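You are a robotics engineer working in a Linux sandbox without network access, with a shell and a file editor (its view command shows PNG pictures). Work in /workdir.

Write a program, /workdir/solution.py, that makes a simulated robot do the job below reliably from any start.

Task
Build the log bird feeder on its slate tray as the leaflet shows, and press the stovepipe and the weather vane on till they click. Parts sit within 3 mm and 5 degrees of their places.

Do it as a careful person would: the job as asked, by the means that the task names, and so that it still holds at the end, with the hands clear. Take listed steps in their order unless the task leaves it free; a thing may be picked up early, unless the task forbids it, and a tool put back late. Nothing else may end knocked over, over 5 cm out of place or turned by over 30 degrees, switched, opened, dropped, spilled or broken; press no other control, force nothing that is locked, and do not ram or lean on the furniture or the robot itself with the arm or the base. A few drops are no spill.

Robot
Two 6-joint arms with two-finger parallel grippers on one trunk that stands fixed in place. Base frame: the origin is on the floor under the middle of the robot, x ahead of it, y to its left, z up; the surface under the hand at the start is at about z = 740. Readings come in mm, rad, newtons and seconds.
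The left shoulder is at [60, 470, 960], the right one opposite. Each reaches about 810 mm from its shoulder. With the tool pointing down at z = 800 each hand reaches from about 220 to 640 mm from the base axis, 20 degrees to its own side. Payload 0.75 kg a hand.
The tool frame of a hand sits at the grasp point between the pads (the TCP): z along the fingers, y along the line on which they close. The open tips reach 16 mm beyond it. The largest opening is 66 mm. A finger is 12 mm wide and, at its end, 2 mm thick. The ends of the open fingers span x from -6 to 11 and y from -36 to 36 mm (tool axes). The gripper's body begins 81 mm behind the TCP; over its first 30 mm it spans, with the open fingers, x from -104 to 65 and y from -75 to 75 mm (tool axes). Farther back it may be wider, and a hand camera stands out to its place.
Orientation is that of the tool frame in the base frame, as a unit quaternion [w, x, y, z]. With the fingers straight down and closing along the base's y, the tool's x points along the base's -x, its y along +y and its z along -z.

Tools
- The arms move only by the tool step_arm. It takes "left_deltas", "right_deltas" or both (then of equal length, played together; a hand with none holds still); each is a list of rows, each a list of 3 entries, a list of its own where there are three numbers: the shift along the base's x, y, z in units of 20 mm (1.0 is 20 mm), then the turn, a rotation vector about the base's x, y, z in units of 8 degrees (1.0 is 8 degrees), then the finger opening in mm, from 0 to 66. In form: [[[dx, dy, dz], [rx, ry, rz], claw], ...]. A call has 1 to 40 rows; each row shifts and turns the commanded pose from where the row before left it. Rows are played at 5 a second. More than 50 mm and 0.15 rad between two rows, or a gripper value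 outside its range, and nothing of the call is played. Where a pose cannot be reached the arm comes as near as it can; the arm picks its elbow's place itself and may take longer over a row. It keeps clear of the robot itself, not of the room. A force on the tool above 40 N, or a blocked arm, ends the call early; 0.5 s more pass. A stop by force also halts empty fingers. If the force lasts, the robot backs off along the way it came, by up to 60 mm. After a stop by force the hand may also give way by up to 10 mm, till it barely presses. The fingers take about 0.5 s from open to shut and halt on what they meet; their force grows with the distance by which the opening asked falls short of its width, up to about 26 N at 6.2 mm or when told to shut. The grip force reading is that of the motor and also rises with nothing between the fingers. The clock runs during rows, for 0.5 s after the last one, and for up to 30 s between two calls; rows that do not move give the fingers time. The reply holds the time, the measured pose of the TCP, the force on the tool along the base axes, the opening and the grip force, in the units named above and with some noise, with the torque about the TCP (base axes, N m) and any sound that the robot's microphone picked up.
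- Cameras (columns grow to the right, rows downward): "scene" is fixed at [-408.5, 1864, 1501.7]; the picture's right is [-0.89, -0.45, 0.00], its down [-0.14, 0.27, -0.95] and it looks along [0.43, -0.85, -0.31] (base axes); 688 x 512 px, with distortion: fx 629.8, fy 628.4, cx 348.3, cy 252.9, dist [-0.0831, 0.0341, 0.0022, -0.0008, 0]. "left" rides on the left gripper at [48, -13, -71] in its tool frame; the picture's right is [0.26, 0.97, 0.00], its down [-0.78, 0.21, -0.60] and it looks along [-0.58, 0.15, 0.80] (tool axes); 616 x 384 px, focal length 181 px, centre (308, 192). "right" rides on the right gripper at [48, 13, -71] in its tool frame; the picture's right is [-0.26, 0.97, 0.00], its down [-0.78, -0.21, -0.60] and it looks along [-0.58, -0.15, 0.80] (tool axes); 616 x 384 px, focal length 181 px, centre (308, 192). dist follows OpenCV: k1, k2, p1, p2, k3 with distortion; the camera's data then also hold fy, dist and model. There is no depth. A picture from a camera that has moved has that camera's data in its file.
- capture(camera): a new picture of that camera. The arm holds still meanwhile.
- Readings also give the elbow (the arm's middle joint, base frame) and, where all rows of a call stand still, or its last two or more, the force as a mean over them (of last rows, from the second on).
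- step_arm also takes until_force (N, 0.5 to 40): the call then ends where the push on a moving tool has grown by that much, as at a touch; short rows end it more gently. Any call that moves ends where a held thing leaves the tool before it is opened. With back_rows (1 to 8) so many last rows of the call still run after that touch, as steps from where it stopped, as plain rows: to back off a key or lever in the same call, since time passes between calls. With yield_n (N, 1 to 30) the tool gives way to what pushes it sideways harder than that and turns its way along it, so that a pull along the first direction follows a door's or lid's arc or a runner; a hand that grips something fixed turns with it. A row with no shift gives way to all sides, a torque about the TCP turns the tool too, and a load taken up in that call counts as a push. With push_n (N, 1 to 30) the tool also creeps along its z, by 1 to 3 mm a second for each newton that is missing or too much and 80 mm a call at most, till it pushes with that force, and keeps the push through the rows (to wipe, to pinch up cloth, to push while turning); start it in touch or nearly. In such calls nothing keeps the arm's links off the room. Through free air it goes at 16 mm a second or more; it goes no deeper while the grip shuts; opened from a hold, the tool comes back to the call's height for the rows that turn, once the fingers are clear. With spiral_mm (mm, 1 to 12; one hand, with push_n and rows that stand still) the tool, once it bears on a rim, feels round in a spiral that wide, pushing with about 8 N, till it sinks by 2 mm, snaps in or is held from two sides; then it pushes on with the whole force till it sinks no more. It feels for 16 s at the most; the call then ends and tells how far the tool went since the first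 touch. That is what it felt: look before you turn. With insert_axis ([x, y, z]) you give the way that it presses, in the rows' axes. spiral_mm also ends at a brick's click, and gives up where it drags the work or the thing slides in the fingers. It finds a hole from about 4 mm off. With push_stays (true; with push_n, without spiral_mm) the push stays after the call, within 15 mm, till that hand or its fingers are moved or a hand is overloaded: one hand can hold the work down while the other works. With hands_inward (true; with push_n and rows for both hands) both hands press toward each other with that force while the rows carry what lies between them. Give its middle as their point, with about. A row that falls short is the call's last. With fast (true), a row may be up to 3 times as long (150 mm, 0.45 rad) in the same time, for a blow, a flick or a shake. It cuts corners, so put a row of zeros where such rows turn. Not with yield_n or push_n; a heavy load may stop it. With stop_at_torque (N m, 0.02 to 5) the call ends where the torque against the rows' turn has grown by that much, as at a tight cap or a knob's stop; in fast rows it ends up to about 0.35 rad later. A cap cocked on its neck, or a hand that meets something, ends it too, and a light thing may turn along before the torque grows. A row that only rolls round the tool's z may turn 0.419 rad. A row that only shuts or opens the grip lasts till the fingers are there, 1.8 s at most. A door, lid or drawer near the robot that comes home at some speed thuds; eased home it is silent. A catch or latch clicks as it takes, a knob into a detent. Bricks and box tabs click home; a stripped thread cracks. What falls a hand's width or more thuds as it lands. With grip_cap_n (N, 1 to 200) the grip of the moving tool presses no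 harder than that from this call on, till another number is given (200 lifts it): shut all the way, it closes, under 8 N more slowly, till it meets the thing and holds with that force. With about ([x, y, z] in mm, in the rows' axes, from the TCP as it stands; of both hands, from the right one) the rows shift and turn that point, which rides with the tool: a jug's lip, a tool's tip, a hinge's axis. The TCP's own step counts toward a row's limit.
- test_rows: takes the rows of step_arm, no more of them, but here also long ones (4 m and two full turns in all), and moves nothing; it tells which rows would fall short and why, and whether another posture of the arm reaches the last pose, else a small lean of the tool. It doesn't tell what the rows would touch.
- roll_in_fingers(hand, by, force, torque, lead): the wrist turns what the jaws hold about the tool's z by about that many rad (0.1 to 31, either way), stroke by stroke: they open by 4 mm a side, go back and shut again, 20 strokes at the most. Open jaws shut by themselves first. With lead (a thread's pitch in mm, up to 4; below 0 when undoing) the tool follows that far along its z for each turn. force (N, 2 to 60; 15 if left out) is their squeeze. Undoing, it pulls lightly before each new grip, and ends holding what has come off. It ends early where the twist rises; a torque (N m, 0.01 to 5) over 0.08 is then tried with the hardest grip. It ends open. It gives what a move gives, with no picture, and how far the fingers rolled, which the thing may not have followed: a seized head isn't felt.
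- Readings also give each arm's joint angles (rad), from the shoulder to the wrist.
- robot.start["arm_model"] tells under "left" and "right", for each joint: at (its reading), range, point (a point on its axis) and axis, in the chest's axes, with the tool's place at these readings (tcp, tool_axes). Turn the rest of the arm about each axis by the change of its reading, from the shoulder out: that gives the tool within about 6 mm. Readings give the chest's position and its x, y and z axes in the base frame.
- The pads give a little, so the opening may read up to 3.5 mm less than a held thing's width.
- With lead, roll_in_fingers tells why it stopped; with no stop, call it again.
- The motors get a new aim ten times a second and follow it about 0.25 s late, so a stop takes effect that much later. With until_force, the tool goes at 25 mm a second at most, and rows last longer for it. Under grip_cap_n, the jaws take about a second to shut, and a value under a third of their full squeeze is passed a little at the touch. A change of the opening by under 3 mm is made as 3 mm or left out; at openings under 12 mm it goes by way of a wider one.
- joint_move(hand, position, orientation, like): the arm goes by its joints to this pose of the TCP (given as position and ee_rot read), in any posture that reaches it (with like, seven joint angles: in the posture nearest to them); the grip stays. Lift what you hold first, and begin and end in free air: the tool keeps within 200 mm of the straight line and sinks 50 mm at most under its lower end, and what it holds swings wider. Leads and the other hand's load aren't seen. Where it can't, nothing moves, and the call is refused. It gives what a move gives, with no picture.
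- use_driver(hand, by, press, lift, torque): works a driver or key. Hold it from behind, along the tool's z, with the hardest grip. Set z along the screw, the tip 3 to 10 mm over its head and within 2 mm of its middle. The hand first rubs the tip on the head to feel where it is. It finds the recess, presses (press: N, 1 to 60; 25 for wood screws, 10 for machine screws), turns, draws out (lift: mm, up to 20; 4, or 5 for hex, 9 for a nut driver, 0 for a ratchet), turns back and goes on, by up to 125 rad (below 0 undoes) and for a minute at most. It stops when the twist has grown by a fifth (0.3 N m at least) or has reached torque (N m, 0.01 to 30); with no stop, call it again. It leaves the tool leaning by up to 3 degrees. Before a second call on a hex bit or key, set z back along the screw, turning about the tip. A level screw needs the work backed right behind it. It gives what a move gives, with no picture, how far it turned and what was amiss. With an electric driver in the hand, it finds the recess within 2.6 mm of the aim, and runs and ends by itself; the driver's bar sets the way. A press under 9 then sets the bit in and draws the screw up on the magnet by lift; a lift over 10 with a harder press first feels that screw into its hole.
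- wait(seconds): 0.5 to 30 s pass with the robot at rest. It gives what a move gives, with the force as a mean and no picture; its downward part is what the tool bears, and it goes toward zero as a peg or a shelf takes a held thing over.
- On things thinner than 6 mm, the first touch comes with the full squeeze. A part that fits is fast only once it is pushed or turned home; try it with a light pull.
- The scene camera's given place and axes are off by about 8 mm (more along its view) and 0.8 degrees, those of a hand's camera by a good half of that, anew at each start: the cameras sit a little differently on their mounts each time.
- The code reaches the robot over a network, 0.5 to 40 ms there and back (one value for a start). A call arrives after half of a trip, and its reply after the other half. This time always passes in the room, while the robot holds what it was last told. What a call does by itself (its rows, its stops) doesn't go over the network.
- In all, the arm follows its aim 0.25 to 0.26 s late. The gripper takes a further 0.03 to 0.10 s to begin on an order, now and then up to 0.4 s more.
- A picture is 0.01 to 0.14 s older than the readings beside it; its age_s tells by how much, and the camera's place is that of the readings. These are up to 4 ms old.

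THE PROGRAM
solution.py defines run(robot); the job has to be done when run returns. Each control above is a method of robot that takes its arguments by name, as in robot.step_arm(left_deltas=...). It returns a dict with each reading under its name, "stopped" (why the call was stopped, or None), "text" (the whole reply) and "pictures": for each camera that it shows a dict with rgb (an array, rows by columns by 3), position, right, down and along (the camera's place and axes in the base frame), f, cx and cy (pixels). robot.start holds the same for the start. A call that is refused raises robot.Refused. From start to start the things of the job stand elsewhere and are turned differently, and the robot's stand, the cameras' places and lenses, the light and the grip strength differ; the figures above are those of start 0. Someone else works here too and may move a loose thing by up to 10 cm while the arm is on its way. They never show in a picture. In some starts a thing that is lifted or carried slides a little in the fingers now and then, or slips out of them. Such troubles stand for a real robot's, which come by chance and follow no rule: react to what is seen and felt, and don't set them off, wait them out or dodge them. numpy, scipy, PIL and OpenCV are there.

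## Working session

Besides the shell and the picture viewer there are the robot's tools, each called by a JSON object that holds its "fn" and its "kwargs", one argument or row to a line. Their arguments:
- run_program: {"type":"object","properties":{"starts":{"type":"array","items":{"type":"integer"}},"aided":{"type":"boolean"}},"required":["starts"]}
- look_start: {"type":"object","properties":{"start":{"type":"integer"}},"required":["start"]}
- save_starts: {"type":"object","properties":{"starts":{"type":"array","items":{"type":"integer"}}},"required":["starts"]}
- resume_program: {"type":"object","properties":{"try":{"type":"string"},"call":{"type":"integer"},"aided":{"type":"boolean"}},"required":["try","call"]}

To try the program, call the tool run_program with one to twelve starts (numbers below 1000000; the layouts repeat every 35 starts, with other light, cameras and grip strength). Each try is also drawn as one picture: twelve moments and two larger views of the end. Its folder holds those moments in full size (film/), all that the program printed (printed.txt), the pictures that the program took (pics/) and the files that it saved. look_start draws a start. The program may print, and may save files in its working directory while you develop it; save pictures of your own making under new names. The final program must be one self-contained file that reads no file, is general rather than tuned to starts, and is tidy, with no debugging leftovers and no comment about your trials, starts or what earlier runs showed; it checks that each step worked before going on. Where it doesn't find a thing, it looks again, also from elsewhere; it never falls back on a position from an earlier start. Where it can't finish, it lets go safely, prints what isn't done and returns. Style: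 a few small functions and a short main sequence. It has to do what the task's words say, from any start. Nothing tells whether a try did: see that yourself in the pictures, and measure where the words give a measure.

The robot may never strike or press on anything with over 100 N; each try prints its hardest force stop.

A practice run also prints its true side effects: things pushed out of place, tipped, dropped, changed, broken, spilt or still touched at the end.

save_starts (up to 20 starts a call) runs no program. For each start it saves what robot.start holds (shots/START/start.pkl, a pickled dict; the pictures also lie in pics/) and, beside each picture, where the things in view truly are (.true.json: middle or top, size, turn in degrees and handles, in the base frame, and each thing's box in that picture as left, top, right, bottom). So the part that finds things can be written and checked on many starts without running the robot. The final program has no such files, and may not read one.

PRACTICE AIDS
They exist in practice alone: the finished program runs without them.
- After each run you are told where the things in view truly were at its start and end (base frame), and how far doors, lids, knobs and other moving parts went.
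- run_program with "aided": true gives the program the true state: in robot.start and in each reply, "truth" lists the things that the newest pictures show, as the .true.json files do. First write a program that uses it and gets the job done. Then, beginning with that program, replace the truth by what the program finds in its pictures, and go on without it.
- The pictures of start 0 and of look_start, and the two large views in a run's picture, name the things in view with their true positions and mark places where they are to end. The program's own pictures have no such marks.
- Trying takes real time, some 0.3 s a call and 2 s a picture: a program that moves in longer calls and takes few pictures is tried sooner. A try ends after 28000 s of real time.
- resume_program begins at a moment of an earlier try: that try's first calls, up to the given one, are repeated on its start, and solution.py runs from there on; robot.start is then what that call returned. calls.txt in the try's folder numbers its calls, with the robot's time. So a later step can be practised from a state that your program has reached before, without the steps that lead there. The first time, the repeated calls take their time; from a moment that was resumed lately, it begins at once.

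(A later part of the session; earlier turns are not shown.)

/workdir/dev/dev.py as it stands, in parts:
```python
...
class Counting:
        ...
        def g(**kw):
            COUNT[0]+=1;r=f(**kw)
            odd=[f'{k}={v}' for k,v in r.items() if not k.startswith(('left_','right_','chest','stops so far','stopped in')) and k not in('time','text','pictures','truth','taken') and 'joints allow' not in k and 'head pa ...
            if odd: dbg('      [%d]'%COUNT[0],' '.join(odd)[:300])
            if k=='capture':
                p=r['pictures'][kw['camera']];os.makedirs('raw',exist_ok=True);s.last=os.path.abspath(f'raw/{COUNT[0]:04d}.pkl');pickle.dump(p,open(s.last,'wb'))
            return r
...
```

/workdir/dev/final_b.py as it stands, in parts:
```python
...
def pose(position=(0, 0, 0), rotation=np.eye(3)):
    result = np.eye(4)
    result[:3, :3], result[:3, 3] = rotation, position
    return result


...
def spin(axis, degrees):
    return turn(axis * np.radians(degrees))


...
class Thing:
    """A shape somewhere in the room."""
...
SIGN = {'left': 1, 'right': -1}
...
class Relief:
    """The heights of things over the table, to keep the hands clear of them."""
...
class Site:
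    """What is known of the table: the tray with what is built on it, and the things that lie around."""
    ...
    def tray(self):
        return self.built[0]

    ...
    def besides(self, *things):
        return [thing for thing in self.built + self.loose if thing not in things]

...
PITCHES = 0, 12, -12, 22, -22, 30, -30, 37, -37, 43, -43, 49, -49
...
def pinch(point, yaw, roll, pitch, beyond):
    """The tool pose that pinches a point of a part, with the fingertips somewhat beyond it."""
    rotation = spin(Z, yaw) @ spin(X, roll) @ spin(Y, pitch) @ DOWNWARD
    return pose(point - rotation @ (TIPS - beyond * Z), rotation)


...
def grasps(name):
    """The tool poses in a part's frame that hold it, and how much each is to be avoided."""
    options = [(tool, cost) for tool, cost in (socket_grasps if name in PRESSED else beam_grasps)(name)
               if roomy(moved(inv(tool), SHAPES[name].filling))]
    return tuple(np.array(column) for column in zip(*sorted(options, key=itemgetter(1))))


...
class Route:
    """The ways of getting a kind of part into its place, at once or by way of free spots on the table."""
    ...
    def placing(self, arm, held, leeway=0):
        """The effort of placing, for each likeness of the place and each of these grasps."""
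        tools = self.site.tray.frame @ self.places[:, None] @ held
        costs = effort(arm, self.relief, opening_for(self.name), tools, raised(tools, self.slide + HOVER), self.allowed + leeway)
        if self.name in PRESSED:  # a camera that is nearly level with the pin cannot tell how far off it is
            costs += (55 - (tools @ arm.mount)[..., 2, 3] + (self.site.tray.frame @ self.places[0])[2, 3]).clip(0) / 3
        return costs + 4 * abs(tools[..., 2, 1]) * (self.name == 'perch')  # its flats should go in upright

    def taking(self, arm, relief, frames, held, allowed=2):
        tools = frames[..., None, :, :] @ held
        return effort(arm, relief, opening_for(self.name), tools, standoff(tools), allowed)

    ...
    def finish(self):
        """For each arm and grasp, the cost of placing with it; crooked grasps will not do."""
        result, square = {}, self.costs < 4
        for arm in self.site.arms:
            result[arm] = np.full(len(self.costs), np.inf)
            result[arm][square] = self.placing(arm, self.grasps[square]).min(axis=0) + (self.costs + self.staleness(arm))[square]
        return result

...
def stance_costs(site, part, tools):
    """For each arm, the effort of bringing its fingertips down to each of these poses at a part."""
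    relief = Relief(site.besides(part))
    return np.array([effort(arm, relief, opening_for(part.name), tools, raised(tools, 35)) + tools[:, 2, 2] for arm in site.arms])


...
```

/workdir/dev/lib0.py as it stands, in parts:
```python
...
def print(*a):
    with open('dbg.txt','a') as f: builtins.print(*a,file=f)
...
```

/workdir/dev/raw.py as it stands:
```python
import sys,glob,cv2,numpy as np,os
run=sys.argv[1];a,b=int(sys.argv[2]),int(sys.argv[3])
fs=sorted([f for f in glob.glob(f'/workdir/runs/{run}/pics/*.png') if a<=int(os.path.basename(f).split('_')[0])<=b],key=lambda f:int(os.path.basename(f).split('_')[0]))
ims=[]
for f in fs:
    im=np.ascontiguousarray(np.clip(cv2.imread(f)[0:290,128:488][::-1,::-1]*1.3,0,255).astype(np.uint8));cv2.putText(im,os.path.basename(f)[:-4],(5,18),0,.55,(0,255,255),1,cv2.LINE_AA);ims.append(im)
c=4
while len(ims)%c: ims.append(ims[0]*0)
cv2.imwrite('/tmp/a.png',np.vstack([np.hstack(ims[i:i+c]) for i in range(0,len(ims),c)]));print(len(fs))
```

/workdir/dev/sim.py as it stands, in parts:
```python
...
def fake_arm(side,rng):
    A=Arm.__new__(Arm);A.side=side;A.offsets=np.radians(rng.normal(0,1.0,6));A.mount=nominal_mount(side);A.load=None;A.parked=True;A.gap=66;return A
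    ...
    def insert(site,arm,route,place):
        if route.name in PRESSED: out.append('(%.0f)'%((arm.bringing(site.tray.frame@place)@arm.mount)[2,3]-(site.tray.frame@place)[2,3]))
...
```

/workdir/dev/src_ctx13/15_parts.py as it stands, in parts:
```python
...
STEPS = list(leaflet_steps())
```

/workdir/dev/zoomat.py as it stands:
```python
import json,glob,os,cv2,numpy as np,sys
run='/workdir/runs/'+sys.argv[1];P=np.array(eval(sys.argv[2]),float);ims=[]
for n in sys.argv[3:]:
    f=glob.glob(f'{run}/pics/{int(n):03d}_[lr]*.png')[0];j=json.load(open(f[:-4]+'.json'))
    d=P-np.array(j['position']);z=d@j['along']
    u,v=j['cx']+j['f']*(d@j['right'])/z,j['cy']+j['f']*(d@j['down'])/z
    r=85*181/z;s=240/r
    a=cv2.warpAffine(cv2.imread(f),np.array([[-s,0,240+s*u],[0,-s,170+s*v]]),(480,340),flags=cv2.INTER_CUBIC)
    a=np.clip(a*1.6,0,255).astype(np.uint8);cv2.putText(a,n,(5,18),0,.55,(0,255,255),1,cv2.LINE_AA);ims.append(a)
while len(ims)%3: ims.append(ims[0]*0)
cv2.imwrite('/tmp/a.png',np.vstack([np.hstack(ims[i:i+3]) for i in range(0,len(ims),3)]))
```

View /tmp/a.png

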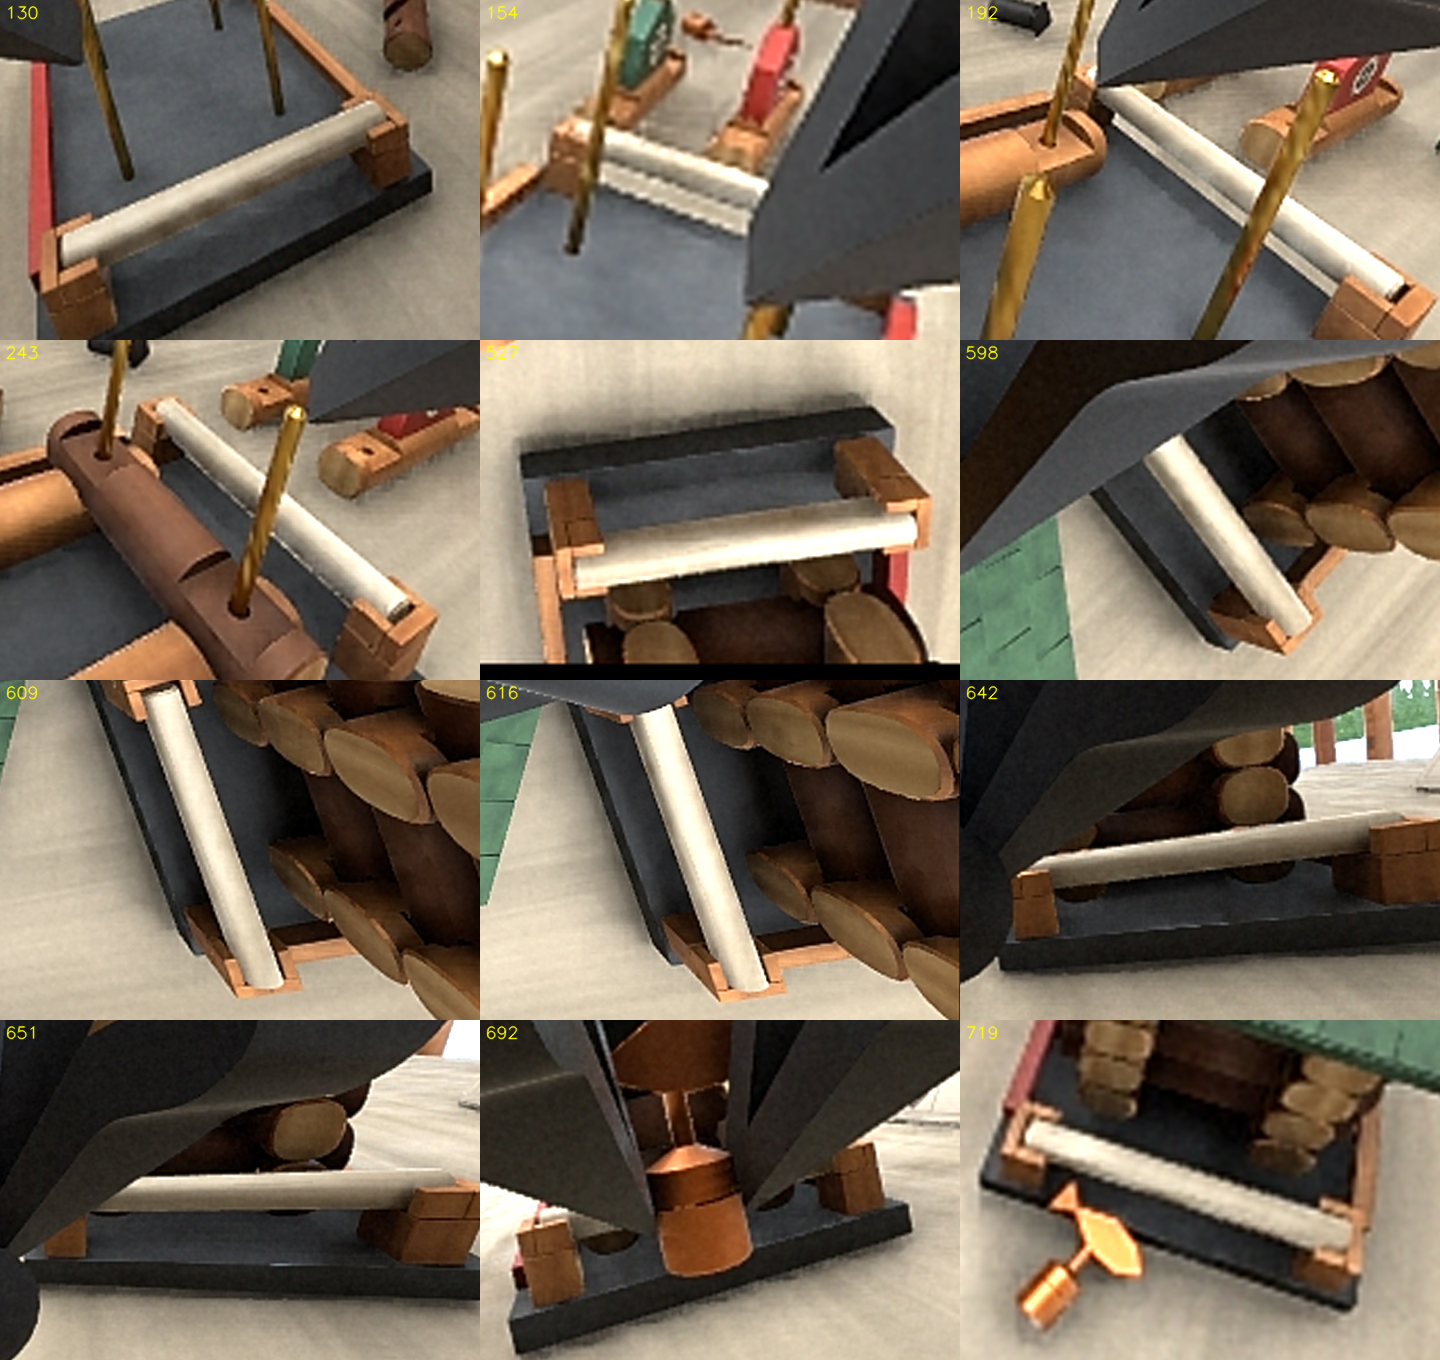

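```bash
cd /workdir && python dev/raw.py 052_start7125 630 735; sed -n 580,717p runs/052_start7125/calls.txt | awk '{printf "%s:%s:%s ", $1,$2,substr($4,1,4)}'
```

```text
25
580:1248.0:step 581:1248.1:capt 582:1251.1:step 583:1252.6:step 584:1254.8:step 585:1254.8:capt 586:1259.3:step 587:1259.3:capt 588:1262.3:step 589:1264.3:step 590:1266.8:step 591:1268.9:step 592:1268.9:capt 593:1271.9:step 594:1273.5:step 595:1275.4:step 596:1275.4:capt 597:1284.1:step 598:1285.0:step 599:1285.0:capt 600:1287.5:step 601:1287.6:capt 602:1290.5:step 603:1290.6:capt 604:1292.8:step 605:1294.1:step 606:1294.1:capt 607:1296.5:step 608:1298.1:step 609:1300.4:step 610:1306.2:step 611:1311.1:step 612:1311.2:capt 613:1313.0:step 614:1313.1:capt 615:1314.9:step 616:1316.4:step 617:1317.3:step 618:1318.5:step 619:1319.4:step 620:1320.7:step 621:1322.1:step 622:1323.4:step 623:1324.7:step 624:1326.1:step 625:1327.4:step 626:1328.8:step 627:1330.9:step 628:1337.6:step 629:1345.0:step 630:1345.0:capt 631:1348.0:step 632:1349.5:step 633:1351.5:step 634:1351.5:capt 635:1358.0:step 636:1358.0:capt 637:1360.8:step 638:1362.8:step 639:1365.1:step 640:1370.5:step 641:1370.5:capt 642:1372.8:step 643:1374.5:step 644:1384.7:step 645:1386.8:step 646:1386.8:capt 647:1389.9:step 648:1391.5:step 649:1393.4:step 650:1393.4:capt 651:1397.4:step 652:1398.9:step 653:1400.7:step 654:1401.4:join 655:1404.4:step 656:1404.4:capt 657:1408.4:step 658:1408.4:capt 659:1412.4:step 660:1412.4:capt 661:1418.8:step 662:1418.9:capt 663:1430.8:step 664:1435.1:step 665:1435.1:capt 666:1438.1:step 667:1439.1:step 668:1440.0:step 669:1440.9:step 670:1442.5:step 671:1444.4:step 672:1444.4:capt 673:1449.7:step 674:1449.7:capt 675:1452.6:step 676:1453.6:step 677:1454.5:step 678:1456.9:step 679:1459.4:step 680:1465.7:step 681:1472.0:step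 682:1472.0:capt 683:1474.8:step 684:1475.8:step 685:1476.7:step 686:1477.6:step 687:1479.2:step 688:1481.1:step 689:1481.1:capt 690:1487.9:step 691:1487.9:capt 692:1490.6:step 693:1491.5:step 694:1492.4:step 695:1494.0:step 696:1496.3:step 697:1501.9:step 698:1501.9:capt 699:1504.9:step 700:1505.9:step 701:1506.8:step 702:1507.7:step 703:1509.3:step 704:1511.2:step 705:1511.2:capt 706:1517.1:step 707:1517.1:capt 708:1519.7:step 709:1519.7:capt 710:1522.6:step 711:1522.7:capt 712:1528.5:step 713:1530.0:step 714:1532.5:step 715:1538.5:step 716:1538.5:capt 717:1543.7:step 
```

View /tmp/a.png

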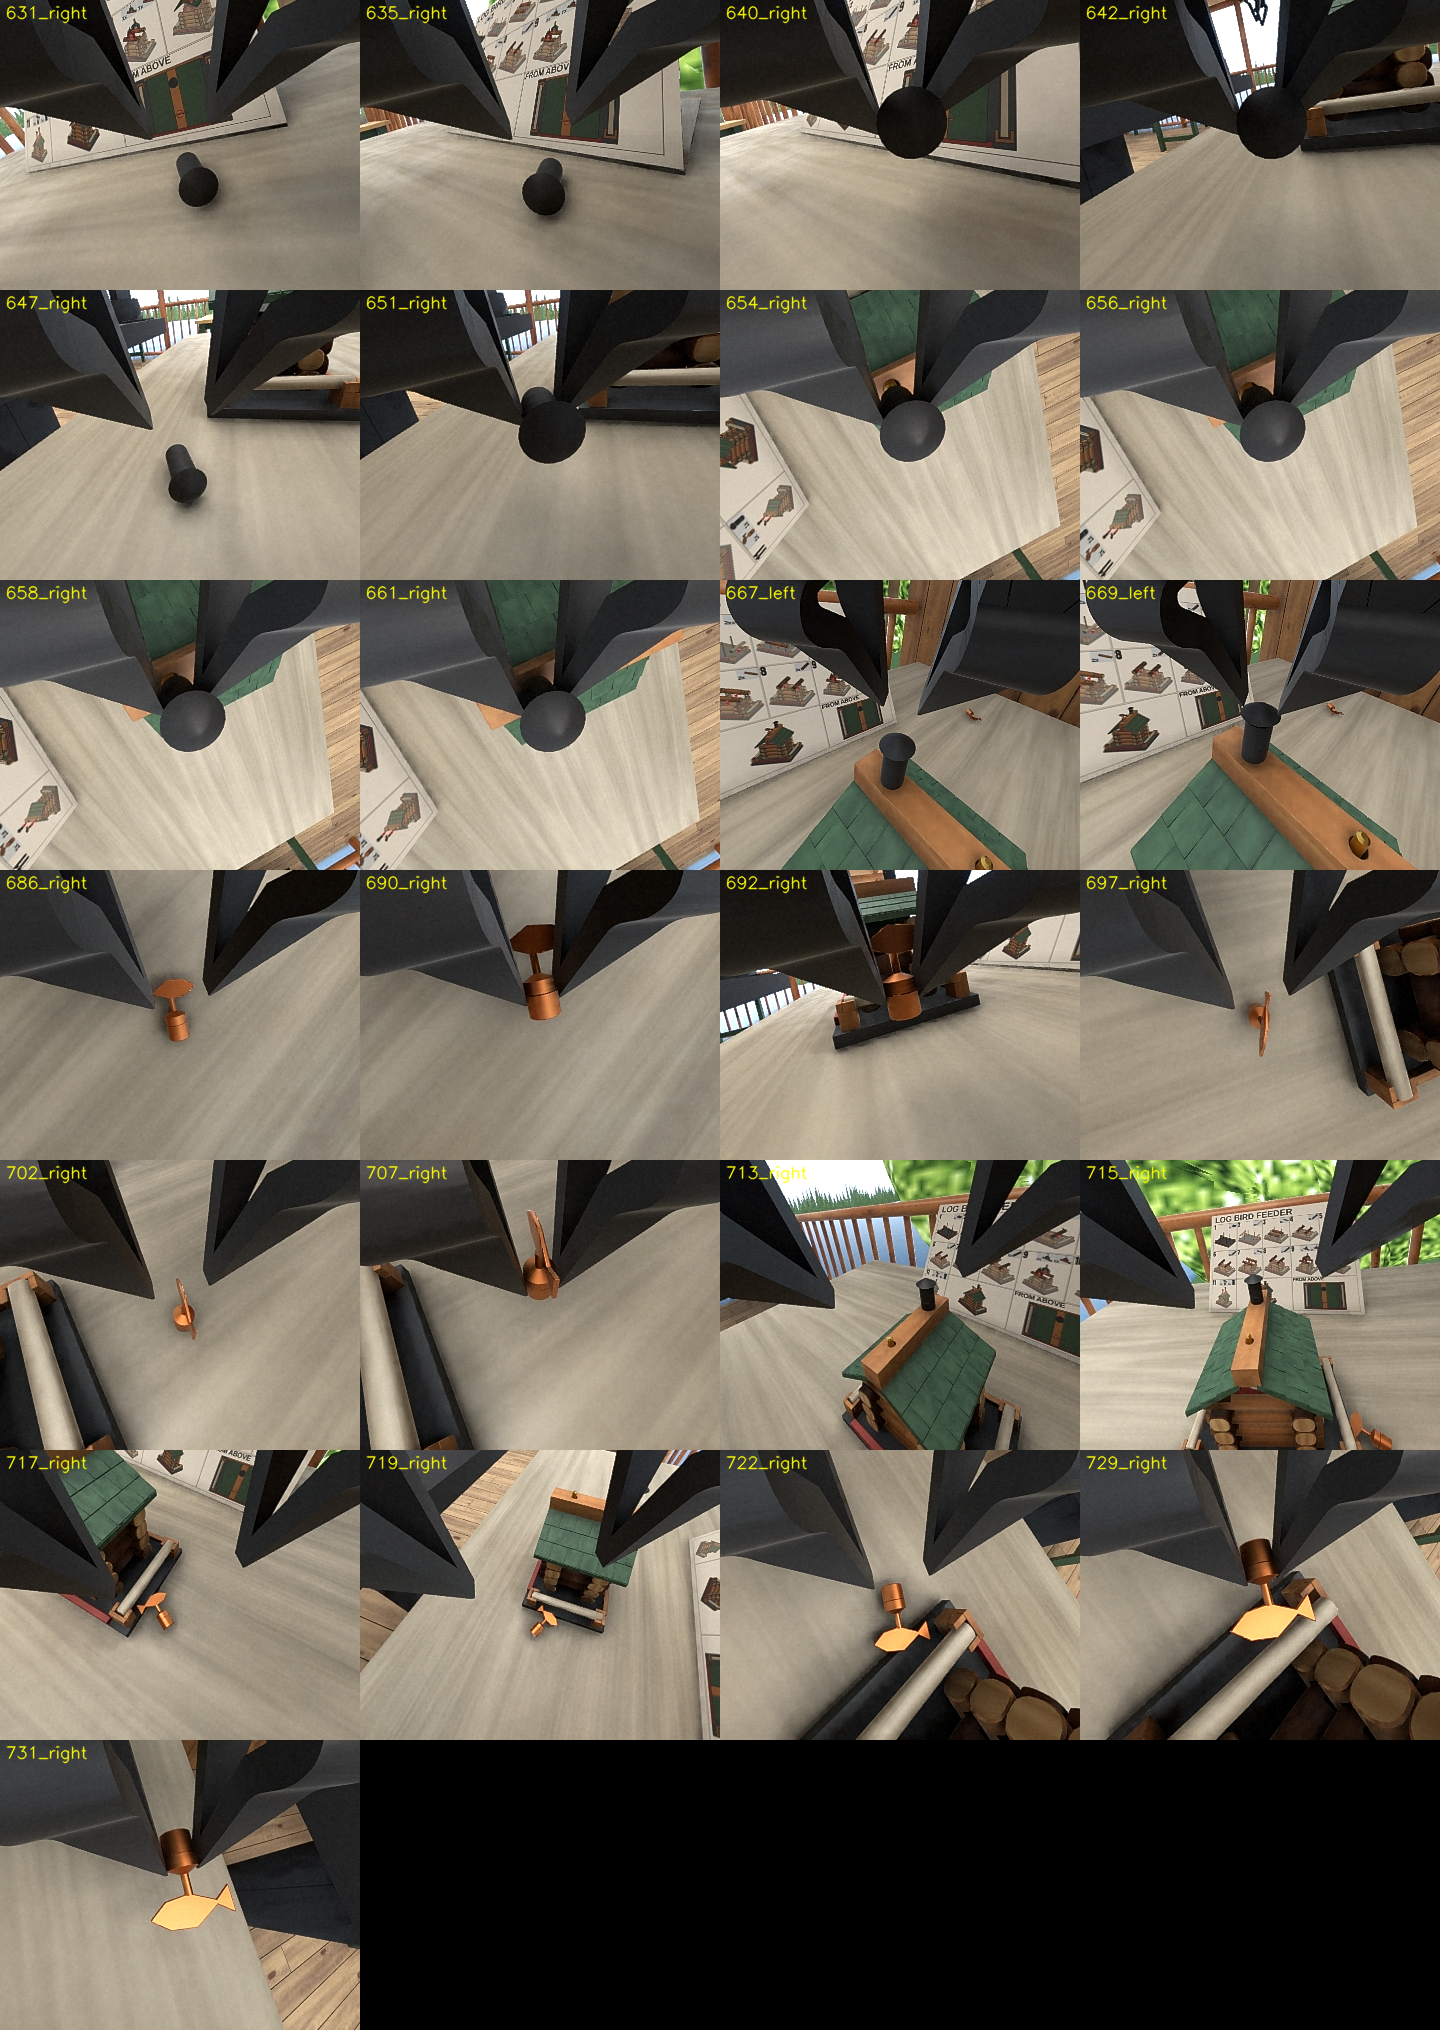

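```bash
cd /workdir && python dev/zoomat.py 052_start7125 "(500,-45,778)" 697 702 707 713 715 717 719 722 729; python - <<'EOF'
import json,glob,numpy as np
np.set_printoptions(precision=2,suppress=True)
for n in (598,642,651,654,661,686,692,697,702,707,713,715,717,722,729):
    j=json.load(open(glob.glob(f'/workdir/runs/052_start7125/pics/{n:03d}_*.json')[0]))
    R=np.array([j['right'],j['down'],j['along']]).T
    M=np.array([[-0.2562, 0.9666, 0], [-0.776, -0.2055, -0.5964], [-0.5765, -0.153, 0.8027]]).T
    T=R@M.T;p=np.array(j['position'])-T@np.array([48.1,12.8,-71])
    print(n,'tcp',p.round(0),'x',T[:,0],'y',T[:,1],'z',T[:,2])
EOF
sed -n 40,60p dev/src/15_parts.py; grep -n "UPWARD\|GRID" dev/src/*.py | head; grep -n "def stamp" -A28 dev/src/10_geometry.py
```

```text
598 tcp [ 403. -139.  844.] x [ 0.61 -0.42  0.67] y [-0.54 -0.84 -0.04] z [ 0.58 -0.33 -0.74]
642 tcp [ 421. -126.  805.] x [ 0.27 -0.6  -0.75] y [-0.9  -0.44  0.03] z [-0.34  0.67 -0.66]
651 tcp [ 416. -118.  804.] x [ 0.39 -0.75 -0.53] y [-0.88 -0.47  0.02] z [-0.26  0.46 -0.85]
654 tcp [527.  49. 960.] x [0.14 0.59 0.8 ] y [ 0.97 -0.24  0.  ] z [ 0.19  0.77 -0.6 ]
661 tcp [525.  48. 933.] x [0.17 0.57 0.8 ] y [ 0.97 -0.24 -0.03] z [ 0.17  0.79 -0.59]
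686 tcp [ 561. -341.  803.] x [ 0.63 -0.48  0.61] y [-0.6  -0.8  -0.01] z [ 0.5  -0.36 -0.79]
692 tcp [ 479. -124.  804.] x [-0.06 -0.63 -0.78] y [-1.    0.05  0.04] z [ 0.02  0.78 -0.63]
697 tcp [ 443. -119.  809.] x [ 0.8  -0.07  0.6 ] y [-0.09 -1.   -0.01] z [ 0.6  -0.05 -0.8 ]
702 tcp [ 481. -117.  822.] x [-0.92  0.39  0.01] y [ 0.39  0.92 -0.01] z [-0.01 -0.   -1.  ]
707 tcp [ 479. -117.  805.] x [-0.93  0.37  0.01] y [ 0.37  0.93 -0.  ] z [-0.01  0.   -1.  ]
713 tcp [ 428.   -4. 1025.] x [-0.52 -0.64 -0.56] y [-0.78  0.62  0.02] z [ 0.34  0.45 -0.83]
715 tcp [ 399.   25. 1023.] x [-0.8  -0.23 -0.56] y [-0.28  0.96  0.01] z [ 0.53  0.17 -0.83]
717 tcp [ 460. -102.  919.] x [-0.74 -0.68  0.01] y [-0.68  0.74  0.01] z [-0.02 -0.   -1.  ]
722 tcp [ 469. -106.  810.] x [0.46 0.8  0.39] y [ 0.88 -0.36 -0.3 ] z [-0.09  0.49 -0.87]
729 tcp [465. -83. 798.] x [0.48 0.74 0.47] y [ 0.88 -0.39 -0.28] z [-0.02  0.54 -0.84]

def tray_solids():
    """The origin is on top of the slate, and x points away from the red rail."""
    solids = [('slate', box(both(72), both(105), (-0.5, 0))), ('black', box(both(72), both(105), (-11.5, -0.5))),
              ('black', box(both(30), both(60), (-14, -11.5))),
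              ('red', box((-72, -64), both(80), (0, 8))), ('pine', box((66, 72), both(80), (0, 8)))]
    cradle = [box((48, 64), (82, 104), (0, 16)), box((59, 64), (82, 104), (16, 24.5)),
              box((48, 59), (82, 86), (16, 24.5)), box((48, 59), (100, 104), (16, 24.5))]
    for x, y in [(1, 1), (1, -1), (-1, 1), (-1, -1)]:
        solids.append(('brass', lathe([(0, 2.5), (91.5, 2.5), (93.3, 1)], 35 * x, 45 * y)))
        solids += [('pine', block * (x, y, 1)) for block in cradle]
    return solids


def leaflet_solids():
    """The leaning card, known by its picture of the feeder from above; the origin is on its bottom edge."""
    printed = [('green', 0.6, (7, 36), (15, 77)), ('green', 0.6, (-36, -7), (15, 77)), ('pine', 0.6, (-7, 7), (15, 77)),
               ('ink', 0.3, both(51), (11, 81)), ('table', 0.0, (-91, 329), (0, 297))]
    return [(colour, box((-raised, 1), across, up) @ spin(Y, 30).T) for colour, raised, across, up in printed]


dev/src/25_search.py:3:GRID = np.arange(0, 1000, 2.0), np.arange(-900, 900, 2.0)
dev/src/25_search.py:4:SIDEWAYS, UPWARD = (2, 4, 8, 14, 24), (-2, 0, 6, 13, 22)  # five margins of clearance, from tight to wide
dev/src/25_search.py:31:        rows, columns = (slice(*np.searchsorted(axis, (c.min() - 28, c.max() + 28))) for axis, c in zip(GRID, corners.T))
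dev/src/25_search.py:32:        heights = from_above(self, GRID[0][rows], GRID[1][columns])[0].astype(np.float32)
dev/src/30_arm.py:40:        self.levels = np.full((len(UPWARD), len(GRID[0]), len(GRID[1])), TABLE, np.float32)
dev/src/30_arm.py:41:        self.levels[:, GRID[0] < TRUNK_FRONT + 30] = TRUNK_TOP - 10
dev/src/30_arm.py:44:        self.levels += np.float32(UPWARD)[:, None, None]
dev/src/30_arm.py:50:        rows, columns = (((c - float(axis[0] - 1)) / 2).astype(int).clip(0, len(axis) - 1) for axis, c in zip(GRID, (x, y)))
dev/src/30_arm.py:51:        return (self.levels[np.minimum(margins, len(UPWARD) - 1), rows, columns] - z).max(axis=-1)
dev/src/30_arm.py:56:        shadows[..., 2, :] = 0, 0, 0, TABLE + UPWARD[3] + 1
```

View /tmp/a.png

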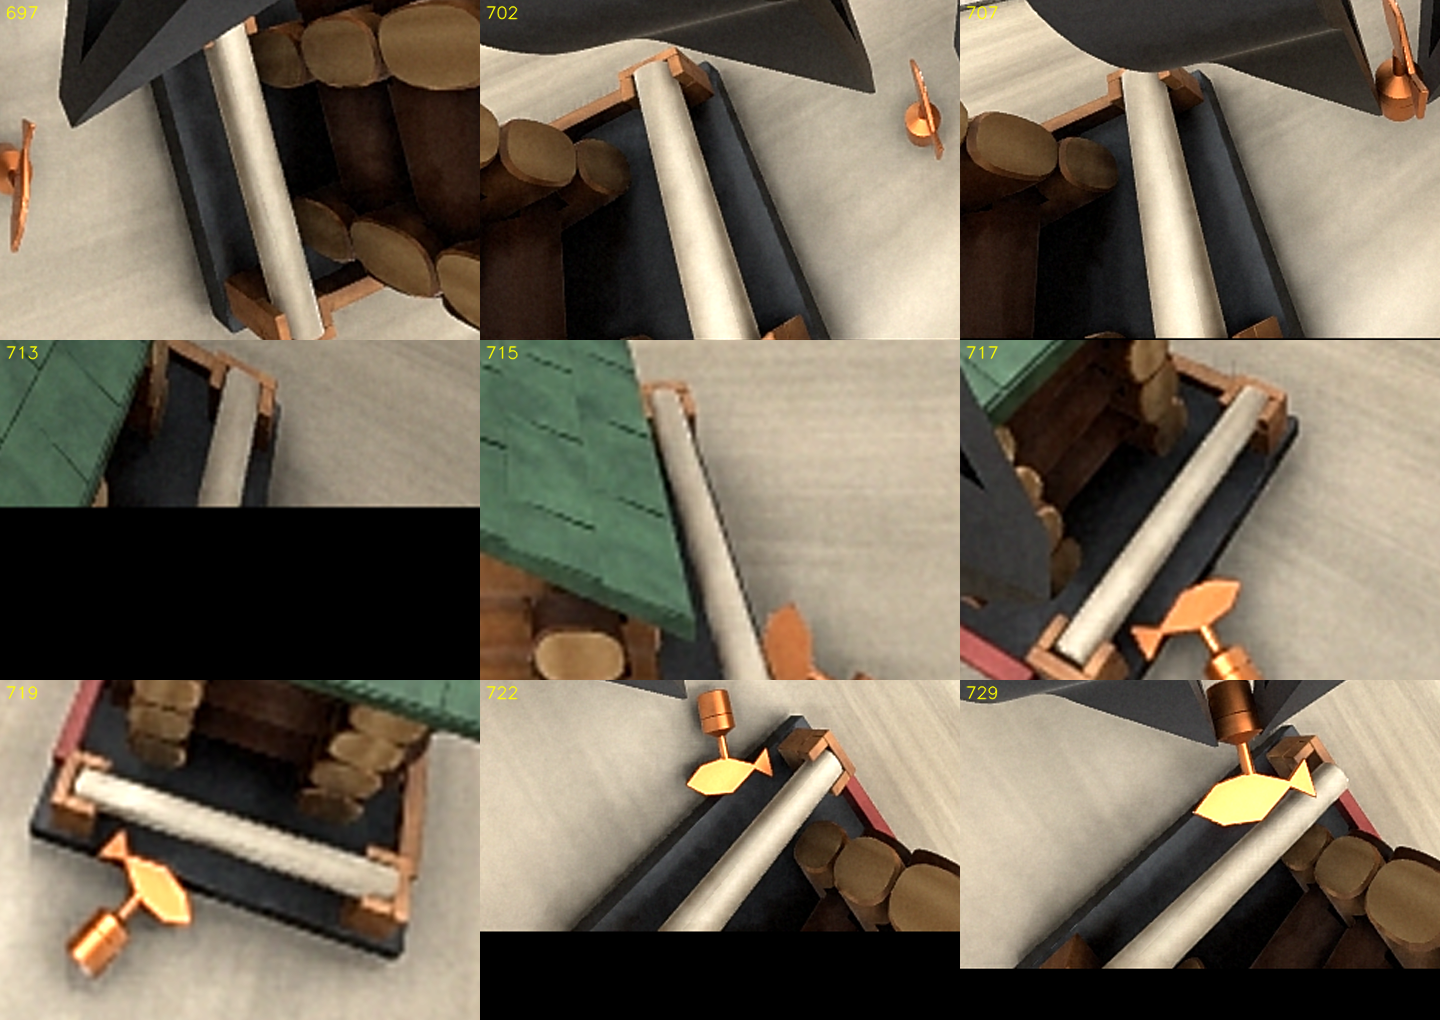

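```bash
cd /workdir && sed -n 1,60p dev/src/20_vision.py | grep -n "colours" -A8 | head -50; grep -n "STEPS\|len(site.built)\|len(self.built)" dev/src/*.py | cut -c1-170; cat dev/hooks.py | head -60; cat dev/sim.py | head -70
```

```text
26:    def colours(self, pixels):
27-        return cv2.remap(self.rgb, pixels.astype(np.float32), None, cv2.INTER_CUBIC, borderMode=cv2.BORDER_REPLICATE)
28-
29:    def likeness(self, colours, material):
30:        """From 0 to 1: how well colours suit a material, judged against the table's colour."""
31:        red, green, blue = np.moveaxis(np.log((np.maximum(colours, 0) + 4) / (self.white + 4)), -1, 0)
32-        seen = np.stack([red - green, blue - green, green], axis=-1)
33-        beyond = np.maximum(PALETTE[material, :, 0] - seen, seen - PALETTE[material, :, 1]).clip(0)
34-        return np.exp(-0.5 * np.sum((beyond / (0.05, 0.05, 0.2)) ** 2, axis=-1))
35-
36-    @cached_property
37-    def layers(self):
38-        """The likeness of every pixel to every material, in hundredths; -1 where the hand or the picture's rim is."""
39-        height, width = self.rgb.shape[:2]
dev/src/15_parts.py:101:STEPS = list(leaflet_steps())
dev/src/45_site.py:18:        return STEPS[len(self.built) - 1]
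dev/src/50_plan.py:192:    steps = STEPS[len(site.built) - 1:]
dev/src/50_plan.py:202:    last = max(index for index, step in enumerate(STEPS) if step[0] == part.name)
dev/src/50_plan.py:203:    feeder = [Thing(kind, site.tray.frame @ place) for kind, place, _ in STEPS[:last]]
dev/src/70_main.py:13:    arm, top = min(site.arms, key=lambda arm: arm.parked), STEPS[-3][1][:3, 3]
dev/src/70_main.py:40:        for _ in STEPS:
dev/src/70_main.py:45:        remaining = STEPS[len(site.built) - 1:] if site else STEPS
def far(site):
    "tow the farthest log till it can be taken, then take it and set it down"
    R=lambda t:min(norm((t.heart-shoulder(s))[:2]) for s in SIGN)
    for n in range(6):
        try:
            site.search({t.name for t in site.lost})
            log=max((t for t in site.loose if 'log' in t.name),key=R)
            move=route_for(site,log.name,log).start([log],direct=False)
            dbg('FAR',log.name,log.heart,heading(log.frame),R(log),bool(move))
            if n and move: break
            pull=tow(site,log)
            if not pull: dbg('no tow');break
            drag(site,log,*pull)
        except Setback as s:
            dbg('SETBACK',s);recover(site)
def drops(site,p=0.45,most=7):
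    "let held parts fall on their way"
    rng=np.random.default_rng(int(abs(site.tray.frame[0,3])*1000));glide=Arm.glide;left=[most];last=[None]
    def g(self,*goals,step=12,**o):
        key=(len(site.built),self.load and self.load.name)
        if self.load and step==30 and left[0] and key!=last[0]:
            last[0]=key
            if rng.random()<p*DROPW.get(self.load.name,1):
                left[0]-=1;glide(self,*goals[:rng.integers(1,len(goals)+1)],step=30,rests=0);dbg('  DROP',self.load.name,self.held.heart)
                try: self.grip(66)
                finally: self.grip(0)
                raise Setback('injected drop')
        glide(self,*goals,step=step,**o)
    Arm.glide=g
DROPW={'long log':.5,'short log':.5}
def turnvane(site):
    part=site.built.pop();place=STEPS[-1][1];stances=pressings('vane');costs=stance_costs(site,part,part.frame@stances)
    side,st=np.unravel_index(costs.argmin(),costs.shape);arm=site.arms[side];stance=stances[st]
    with site.including(part):
        site.go(arm,raised(part.frame@stance,35),opening=20)
        for k in range(4):
            view=arm.look();tray=site.sight(view,place[:3,3],[],None,site.tray.frame)
            q,seen=measure(view,part.at(tray@place),site.feeder(tray));dbg('TURN',k,q,misfit(seen.frame,tray@place),tray[:3,3],heading(tray));print('vane',k,round(q,2),misfit(seen.frame,tray@place))
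            if k in(1,2): straighten(arm,tray@place@stance)
            arm.glide(raised(tray@place@stance,16),step=5,rests=2)
        arm.glide(raised(arm.tool,40),step=6)
    site.built.append(part)
import sys; sys.path.insert(0,'/workdir/dev')
import dev
from dev import *
from multiprocessing import Pool
G=vars(dev)
def fake_arm(side,rng):
    A=Arm.__new__(Arm);A.side=side;A.offsets=np.radians(rng.normal(0,1.0,6));A.mount=nominal_mount(side);A.load=None;A.parked=True;A.gap=66;return A
def one(arg):
    n,seed=arg
    rng=np.random.default_rng([n,seed]);L=[Thing(*t) for t in pickle.load(open(f'/workdir/dev/layout{n}.pkl','rb'))]
    site=Site([fake_arm(s,rng) for s in SIGN],L[0].frame);site.loose=L[1:];out=[];t0=time.time();last=[''];notes=[]
    def dbg(*a):
        if a[0]=='   astray' and len(site.built)==1 and a[4]>a[3]+1 and not out: notes.append(f'{a[1]} {a[3]:.1f}->{a[4]:.1f}')
        if a[0]=='  start': last[0]=a[4][5:]+'/'+a[5][6:]
    G['dbg']=dbg
    def take(site,part,arm,grasp):
        site.tried.append((part.name,arm,grasp));site.loose.remove(part);arm.load=part.at(inv(grasp));out.append((part.name[0] if part.name!='pipe' else 'I') if part.name!='roof' else 'R')
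        if float(last[0].split('/')[0])>8: out.append('['+last[0]+']')
        if seed and float(last[0].split('/')[1])<0: pass
    def set_down(site,arm,spot):
        arm_name=arm.load.name;site.loose.append(arm.load.at(spot));arm.load=None;out.append('^' if abs(spot[2,0])>.9 and 'log' in arm_name else '>')
    def let_go(site,arm,room=0): arm.load=None;out.append(' ')
    N=lambda *a:True
    def insert(site,arm,route,place):
        if route.name in PRESSED: out.append('(%.0f)'%((arm.bringing(site.tray.frame@place)@arm.mount)[2,3]-(site.tray.frame@place)[2,3]))
    def lose(thing): raise Failure('unreachable %s %s'%(thing.name,thing.heart.round()))
    def drag(site,log,arm,stance,shift):
        s=np.sign(moved(stance,TIPS)[0]);L=log.shape.high[0]-22
        p=moved(log.frame,s*L*X);q=moved(log.frame,-s*0.6*L*X)
        for _ in range(10): p=p+shift/10;q=p+unit(q-p)*1.6*L
        d=unit(p-q)*s;site.loose[site.loose.index(log)]=log.at(pose(p-s*L*d,spin(Z,np.degrees(np.arctan2(d[1],d[0])))));out.append('D%.0f '%norm(shift))
    if len(sys.argv)>1 and seed>=100:
        for name,rot in (('long log',spin(X,90)),('short log',spin(X,90)),('long log',spin(X,45)),('red gable',spin(X,95.3))):
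            i=rng.choice([i for i,t in enumerate(site.loose) if t.name==name]);t=site.loose[i];site.loose[i]=t.at(pose(t.heart*(1,1,0),spin(Z,heading(t.frame)))@resting(name,rot))
    G.update(drag=drag,take=take,set_down=set_down,let_go=let_go,insert=insert,inspect=N,seat_perch=N,press_home=N);site.search=lambda names:None;site.lose=lose
    try:
        if os.environ.get('LAST'):
            site.built+=[Thing(k,site.tray.frame@p) for k,p,_ in STEPS[:17]];site.loose=[t for t in site.loose if t.name in('leaflet','pipe','vane')]
        while len(site.built)<20: install(site)
    except Failure as e: out.append('FAIL '+str(e))
    return f'{n:2d} {time.time()-t0:3.0f}s '+''.join(out)+' | '+', '.join(notes)
if __name__=='__main__':
    ns=[int(a) for a in sys.argv[2:]] or sorted(int(f[19:-4]) for f in glob.glob('/workdir/dev/layout*.pkl'))
    with Pool(2) as p:
        for r in p.imap(one,[(n,int(sys.argv[1])) for n in ns]): print(r,flush=True)
```

```bash
cd /workdir && cat > dev/reperch.py <<'EOF'
import sys; sys.path.insert(0,'/workdir/dev')
from sim import *
vars(dev)['dbg']=lambda *a:None
for n in range(0,35):
    rng=np.random.default_rng(n);L=[Thing(*t) for t in pickle.load(open(f'/workdir/dev/layout{n}.pkl','rb'))]
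    out=[]
    for i in (0,1):
        site=Site([fake_arm(s,rng) for s in SIGN],L[0].frame);site.loose=[t for t in L if t.name=='leaflet']
        site.built+=[Thing(k,site.tray.frame@p) for j,(k,p,_) in enumerate(STEPS) if j!=i]
        part=Thing('perch',site.tray.frame@STEPS[i][1]@pose((0,0,4),spin(Y,4)));site.loose.append(part)
        R=Route(site,*STEPS[i],Relief(site.besides(part)))
        pick={a:R.taking(a,Relief(site.besides(part)),part.frame,R.grasps)+R.costs for a in site.arms}
        a=min(pick,key=lambda a:pick[a].min());g=R.grasps[pick[a].argmin()]
        fin=min(f.min() for f in R.finish.values())
        anyplace=min((R.placing(b,R.grasps).min(axis=0)+R.costs).min() for b in site.arms)
        nud=[]
        for end in(-1,1):
            place=STEPS[i][1]
            st=np.array([pinch((82*end,place[1,3],30.5),yaw,roll,pitch,0) for yaw,roll,pitch in product((0,180),(0,15,-15,30,-30),PITCHES[:9])])
            nud.append(stance_costs(site,part,site.tray.frame@st).min())
        out.append('take %.1f (roll %.0f) finish %.1f any %.1f nudge %.1f %.1f'%(pick[a].min(),np.degrees(np.arcsin(g[2,1])),fin,anyplace,*nud))
    print(n,L[0].frame[:2,3].round(),' || '.join(out))
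EOF
OMP_NUM_THREADS=1 python dev/reperch.py; rm -f dbg.txt; sed -n 8,27p dev/src/15_parts.py
```

```text
0 [503.  -1.] take 5.9 (roll 30) finish 2.4 any 2.4 nudge -0.9 0.0 || take 5.9 (roll -30) finish 2.4 any 2.4 nudge -0.9 0.1
1 [499.   2.] take 5.9 (roll 30) finish 2.4 any 2.4 nudge -0.9 0.0 || take 5.9 (roll -30) finish 2.4 any 2.4 nudge -0.9 0.0
2 [452.  54.] take 5.9 (roll 30) finish 2.4 any 2.4 nudge -0.9 0.0 || take 5.9 (roll -30) finish 2.4 any 2.4 nudge -0.9 -0.5
3 [453. -55.] take 5.9 (roll 30) finish 2.4 any 2.4 nudge -0.9 -0.6 || take 5.9 (roll -30) finish 2.4 any 2.4 nudge -0.9 0.0
4 [459. -50.] take 5.9 (roll 30) finish 2.4 any 2.4 nudge -0.9 -0.5 || take 5.9 (roll -30) finish 2.4 any 2.4 nudge -0.9 -0.0
5 [457.  45.] take 5.9 (roll 30) finish 2.4 any 2.4 nudge -0.9 0.0 || take 5.9 (roll -30) finish 2.4 any 2.4 nudge -0.9 -0.4
6 [459.  50.] take 5.9 (roll 30) finish 2.4 any 2.4 nudge -0.9 0.0 || take 5.9 (roll -30) finish 2.4 any 2.4 nudge -0.9 -0.4
7 [500.  -4.] take 5.9 (roll 30) finish 2.4 any 2.4 nudge -0.9 0.0 || take 5.9 (roll -30) finish 2.4 any 2.4 nudge -0.9 0.1
8 [456.  44.] take 5.9 (roll 30) finish 2.4 any 2.4 nudge -0.9 0.0 || take 5.9 (roll -30) finish 2.4 any 2.4 nudge -0.9 -0.4
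9 [467. -94.] take 5.9 (roll 30) finish 2.4 any 2.4 nudge -0.9 -0.9 || take 5.9 (roll -30) finish 2.4 any 2.4 nudge -0.9 0.3
10 [457.  -4.] take 5.9 (roll 30) finish 2.4 any 2.4 nudge -0.9 -0.3 || take 5.9 (roll -30) finish 2.4 any 2.4 nudge -0.9 -0.8
11 [509.   1.] take 5.9 (roll 30) finish 2.4 any 2.4 nudge -0.9 0.1 || take 5.9 (roll -30) finish 2.4 any 2.4 nudge -0.9 0.1
12 [506.  -2.] take 5.9 (roll 30) finish 2.4 any 2.4 nudge -0.9 0.2 || take 5.9 (roll -30) finish 2.4 any 2.4 nudge -0.9 0.1
13 [453. 149.] take 6.1 (roll 36) finish 2.7 any 2.7 nudge -0.9 inf || take 5.9 (roll -30) finish 2.4 any 2.4 nudge -0.6 -0.8
14 [457. -97.] take 5.9 (roll 30) finish 2.4 any 2.4 nudge -0.8 -0.8 || take 5.9 (roll -30) finish 2.4 any 2.4 nudge -0.9 0.2
15 [ 460. -146.] take 5.9 (roll 30) finish 2.4 any 2.4 nudge -0.9 -0.9 || take 6.1 (roll -36) finish 2.7 any 2.7 nudge -0.9 inf
16 [457. -46.] take 5.9 (roll 30) finish 2.4 any 2.4 nudge -0.9 -0.3 || take 5.9 (roll -30) finish 2.4 any 2.4 nudge -0.9 -0.4
17 [463.   8.] take 5.9 (roll 30) finish 2.4 any 2.4 nudge -0.9 -0.1 || take 5.9 (roll -30) finish 2.4 any 2.4 nudge -0.9 -0.9
18 [453.  52.] take 5.9 (roll 30) finish 2.4 any 2.4 nudge -0.9 -0.3 || take 5.9 (roll -30) finish 2.4 any 2.4 nudge -0.9 -0.5
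19 [460. -60.] take 5.9 (roll 30) finish 2.4 any 2.4 nudge -0.9 -0.4 || take 5.9 (roll -30) finish 2.4 any 2.4 nudge -0.9 0.1
20 [505.  51.] take 6.1 (roll 36) finish 2.5 any 2.5 nudge -0.9 1.1 || take 5.9 (roll -30) finish 2.4 any 2.4 nudge -0.9 0.0
21 [505.  51.] take 6.1 (roll 36) finish 2.4 any 2.4 nudge -0.9 1.1 || take 5.9 (roll -30) finish 2.4 any 2.4 nudge -0.9 -0.0
22 [456. -48.] take 5.9 (roll 30) finish 2.4 any 2.4 nudge -0.9 -0.9 || take 5.9 (roll -30) finish 2.4 any 2.4 nudge -0.9 0.0
23 [454.  50.] take 5.9 (roll 30) finish 2.4 any 2.4 nudge -0.9 0.0 || take 5.9 (roll -30) finish 2.4 any 2.4 nudge -0.9 -0.7
24 [459.  48.] take 5.9 (roll 30) finish 2.4 any 2.4 nudge -0.9 0.0 || take 5.9 (roll -30) finish 2.4 any 2.4 nudge -0.9 -0.3
25 [453.  48.] take 5.9 (roll 30) finish 2.4 any 2.4 nudge -0.9 -0.3 || take 5.9 (roll -30) finish 2.4 any 2.4 nudge -0.9 -0.4
26 [458. -53.] take 5.9 (roll 30) finish 2.4 any 2.4 nudge -0.9 -0.4 || take 5.9 (roll -30) finish 2.4 any 2.4 nudge -0.9 0.1
27 [502.  -5.] take 5.9 (roll 30) finish 2.4 any 2.4 nudge -0.9 0.0 || take 5.9 (roll -30) finish 2.4 any 2.4 nudge -0.9 0.2
28 [461.  48.] take 5.9 (roll 30) finish 2.4 any 2.4 nudge -0.9 0.1 || take 5.9 (roll -30) finish 2.4 any 2.4 nudge -0.9 -0.3
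29 [507.  -5.] take 5.9 (roll 30) finish 2.4 any 2.4 nudge -0.9 0.1 || take 5.9 (roll -30) finish 2.4 any 2.4 nudge -0.9 0.4
30 [450.  -4.] take 5.9 (roll 30) finish 2.4 any 2.4 nudge -0.9 -0.9 || take 5.9 (roll -30) finish 2.4 any 2.4 nudge -0.9 -0.3
31 [455.  51.] take 5.9 (roll 30) finish 2.4 any 2.4 nudge -0.9 0.9 || take 5.9 (roll -30) finish 2.4 any 2.4 nudge -0.9 -0.3
32 [505.  -1.] take 5.9 (roll 30) finish 2.4 any 2.4 nudge -0.9 0.1 || take 5.9 (roll -30) finish 2.4 any 2.4 nudge -0.9 0.1
33 [452.  50.] take 5.9 (roll 30) finish 2.4 any 2.4 nudge -0.9 -0.4 || take 5.9 (roll -30) finish 2.4 any 2.4 nudge -0.9 -0.3
34 [409. -52.] take 5.9 (roll 30) finish 2.4 any 2.4 nudge -0.9 -0.9 || take 5.9 (roll -30) finish 2.4 any 2.4 nudge -0.9 -0.3
    for end in (1, -1):
        solids.append((wood, rod([(end * (hole + x), r) for x, r in [(14, 11.8), (21, 11.8), (22, 10.8)]], 2.7)))
        solids.append(('grain', rod([(end * (hole + x), 10.5) for x in (22, 22.05)], 2.7)))
        solids += [disc(end * hole, z, 3.4) for z in both(6)]
    return solids


def gable_solids(paint, pin):
    face = [(-30, 8), (30, 8), (30, 38.5), (7, 53), (-7, 53), (-30, 38.5)]
    spike = lathe([(53, pin), (85.5, pin), (87, pin - 1)])
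    return log_solids('pine', 45) + [(paint, plate(face, 11.8)), ('brass', spike)]


def roof_solids():
    """The origin is on top of the ridge beam, and x runs from the small hole to the large one."""
    slope = [(12, -20.6), (73, -61.7), (69.5, -66), (12, -26.6)]
    solids = [('pine', box(both(66), both(12), (-22, 0))), disc(-35, 0, 4.3), disc(35, 0, 6.25)]
    return solids + [('green', np.array([(x, side * y, z) for x in both(66) for y, z in slope])) for side in (1, -1)]
```

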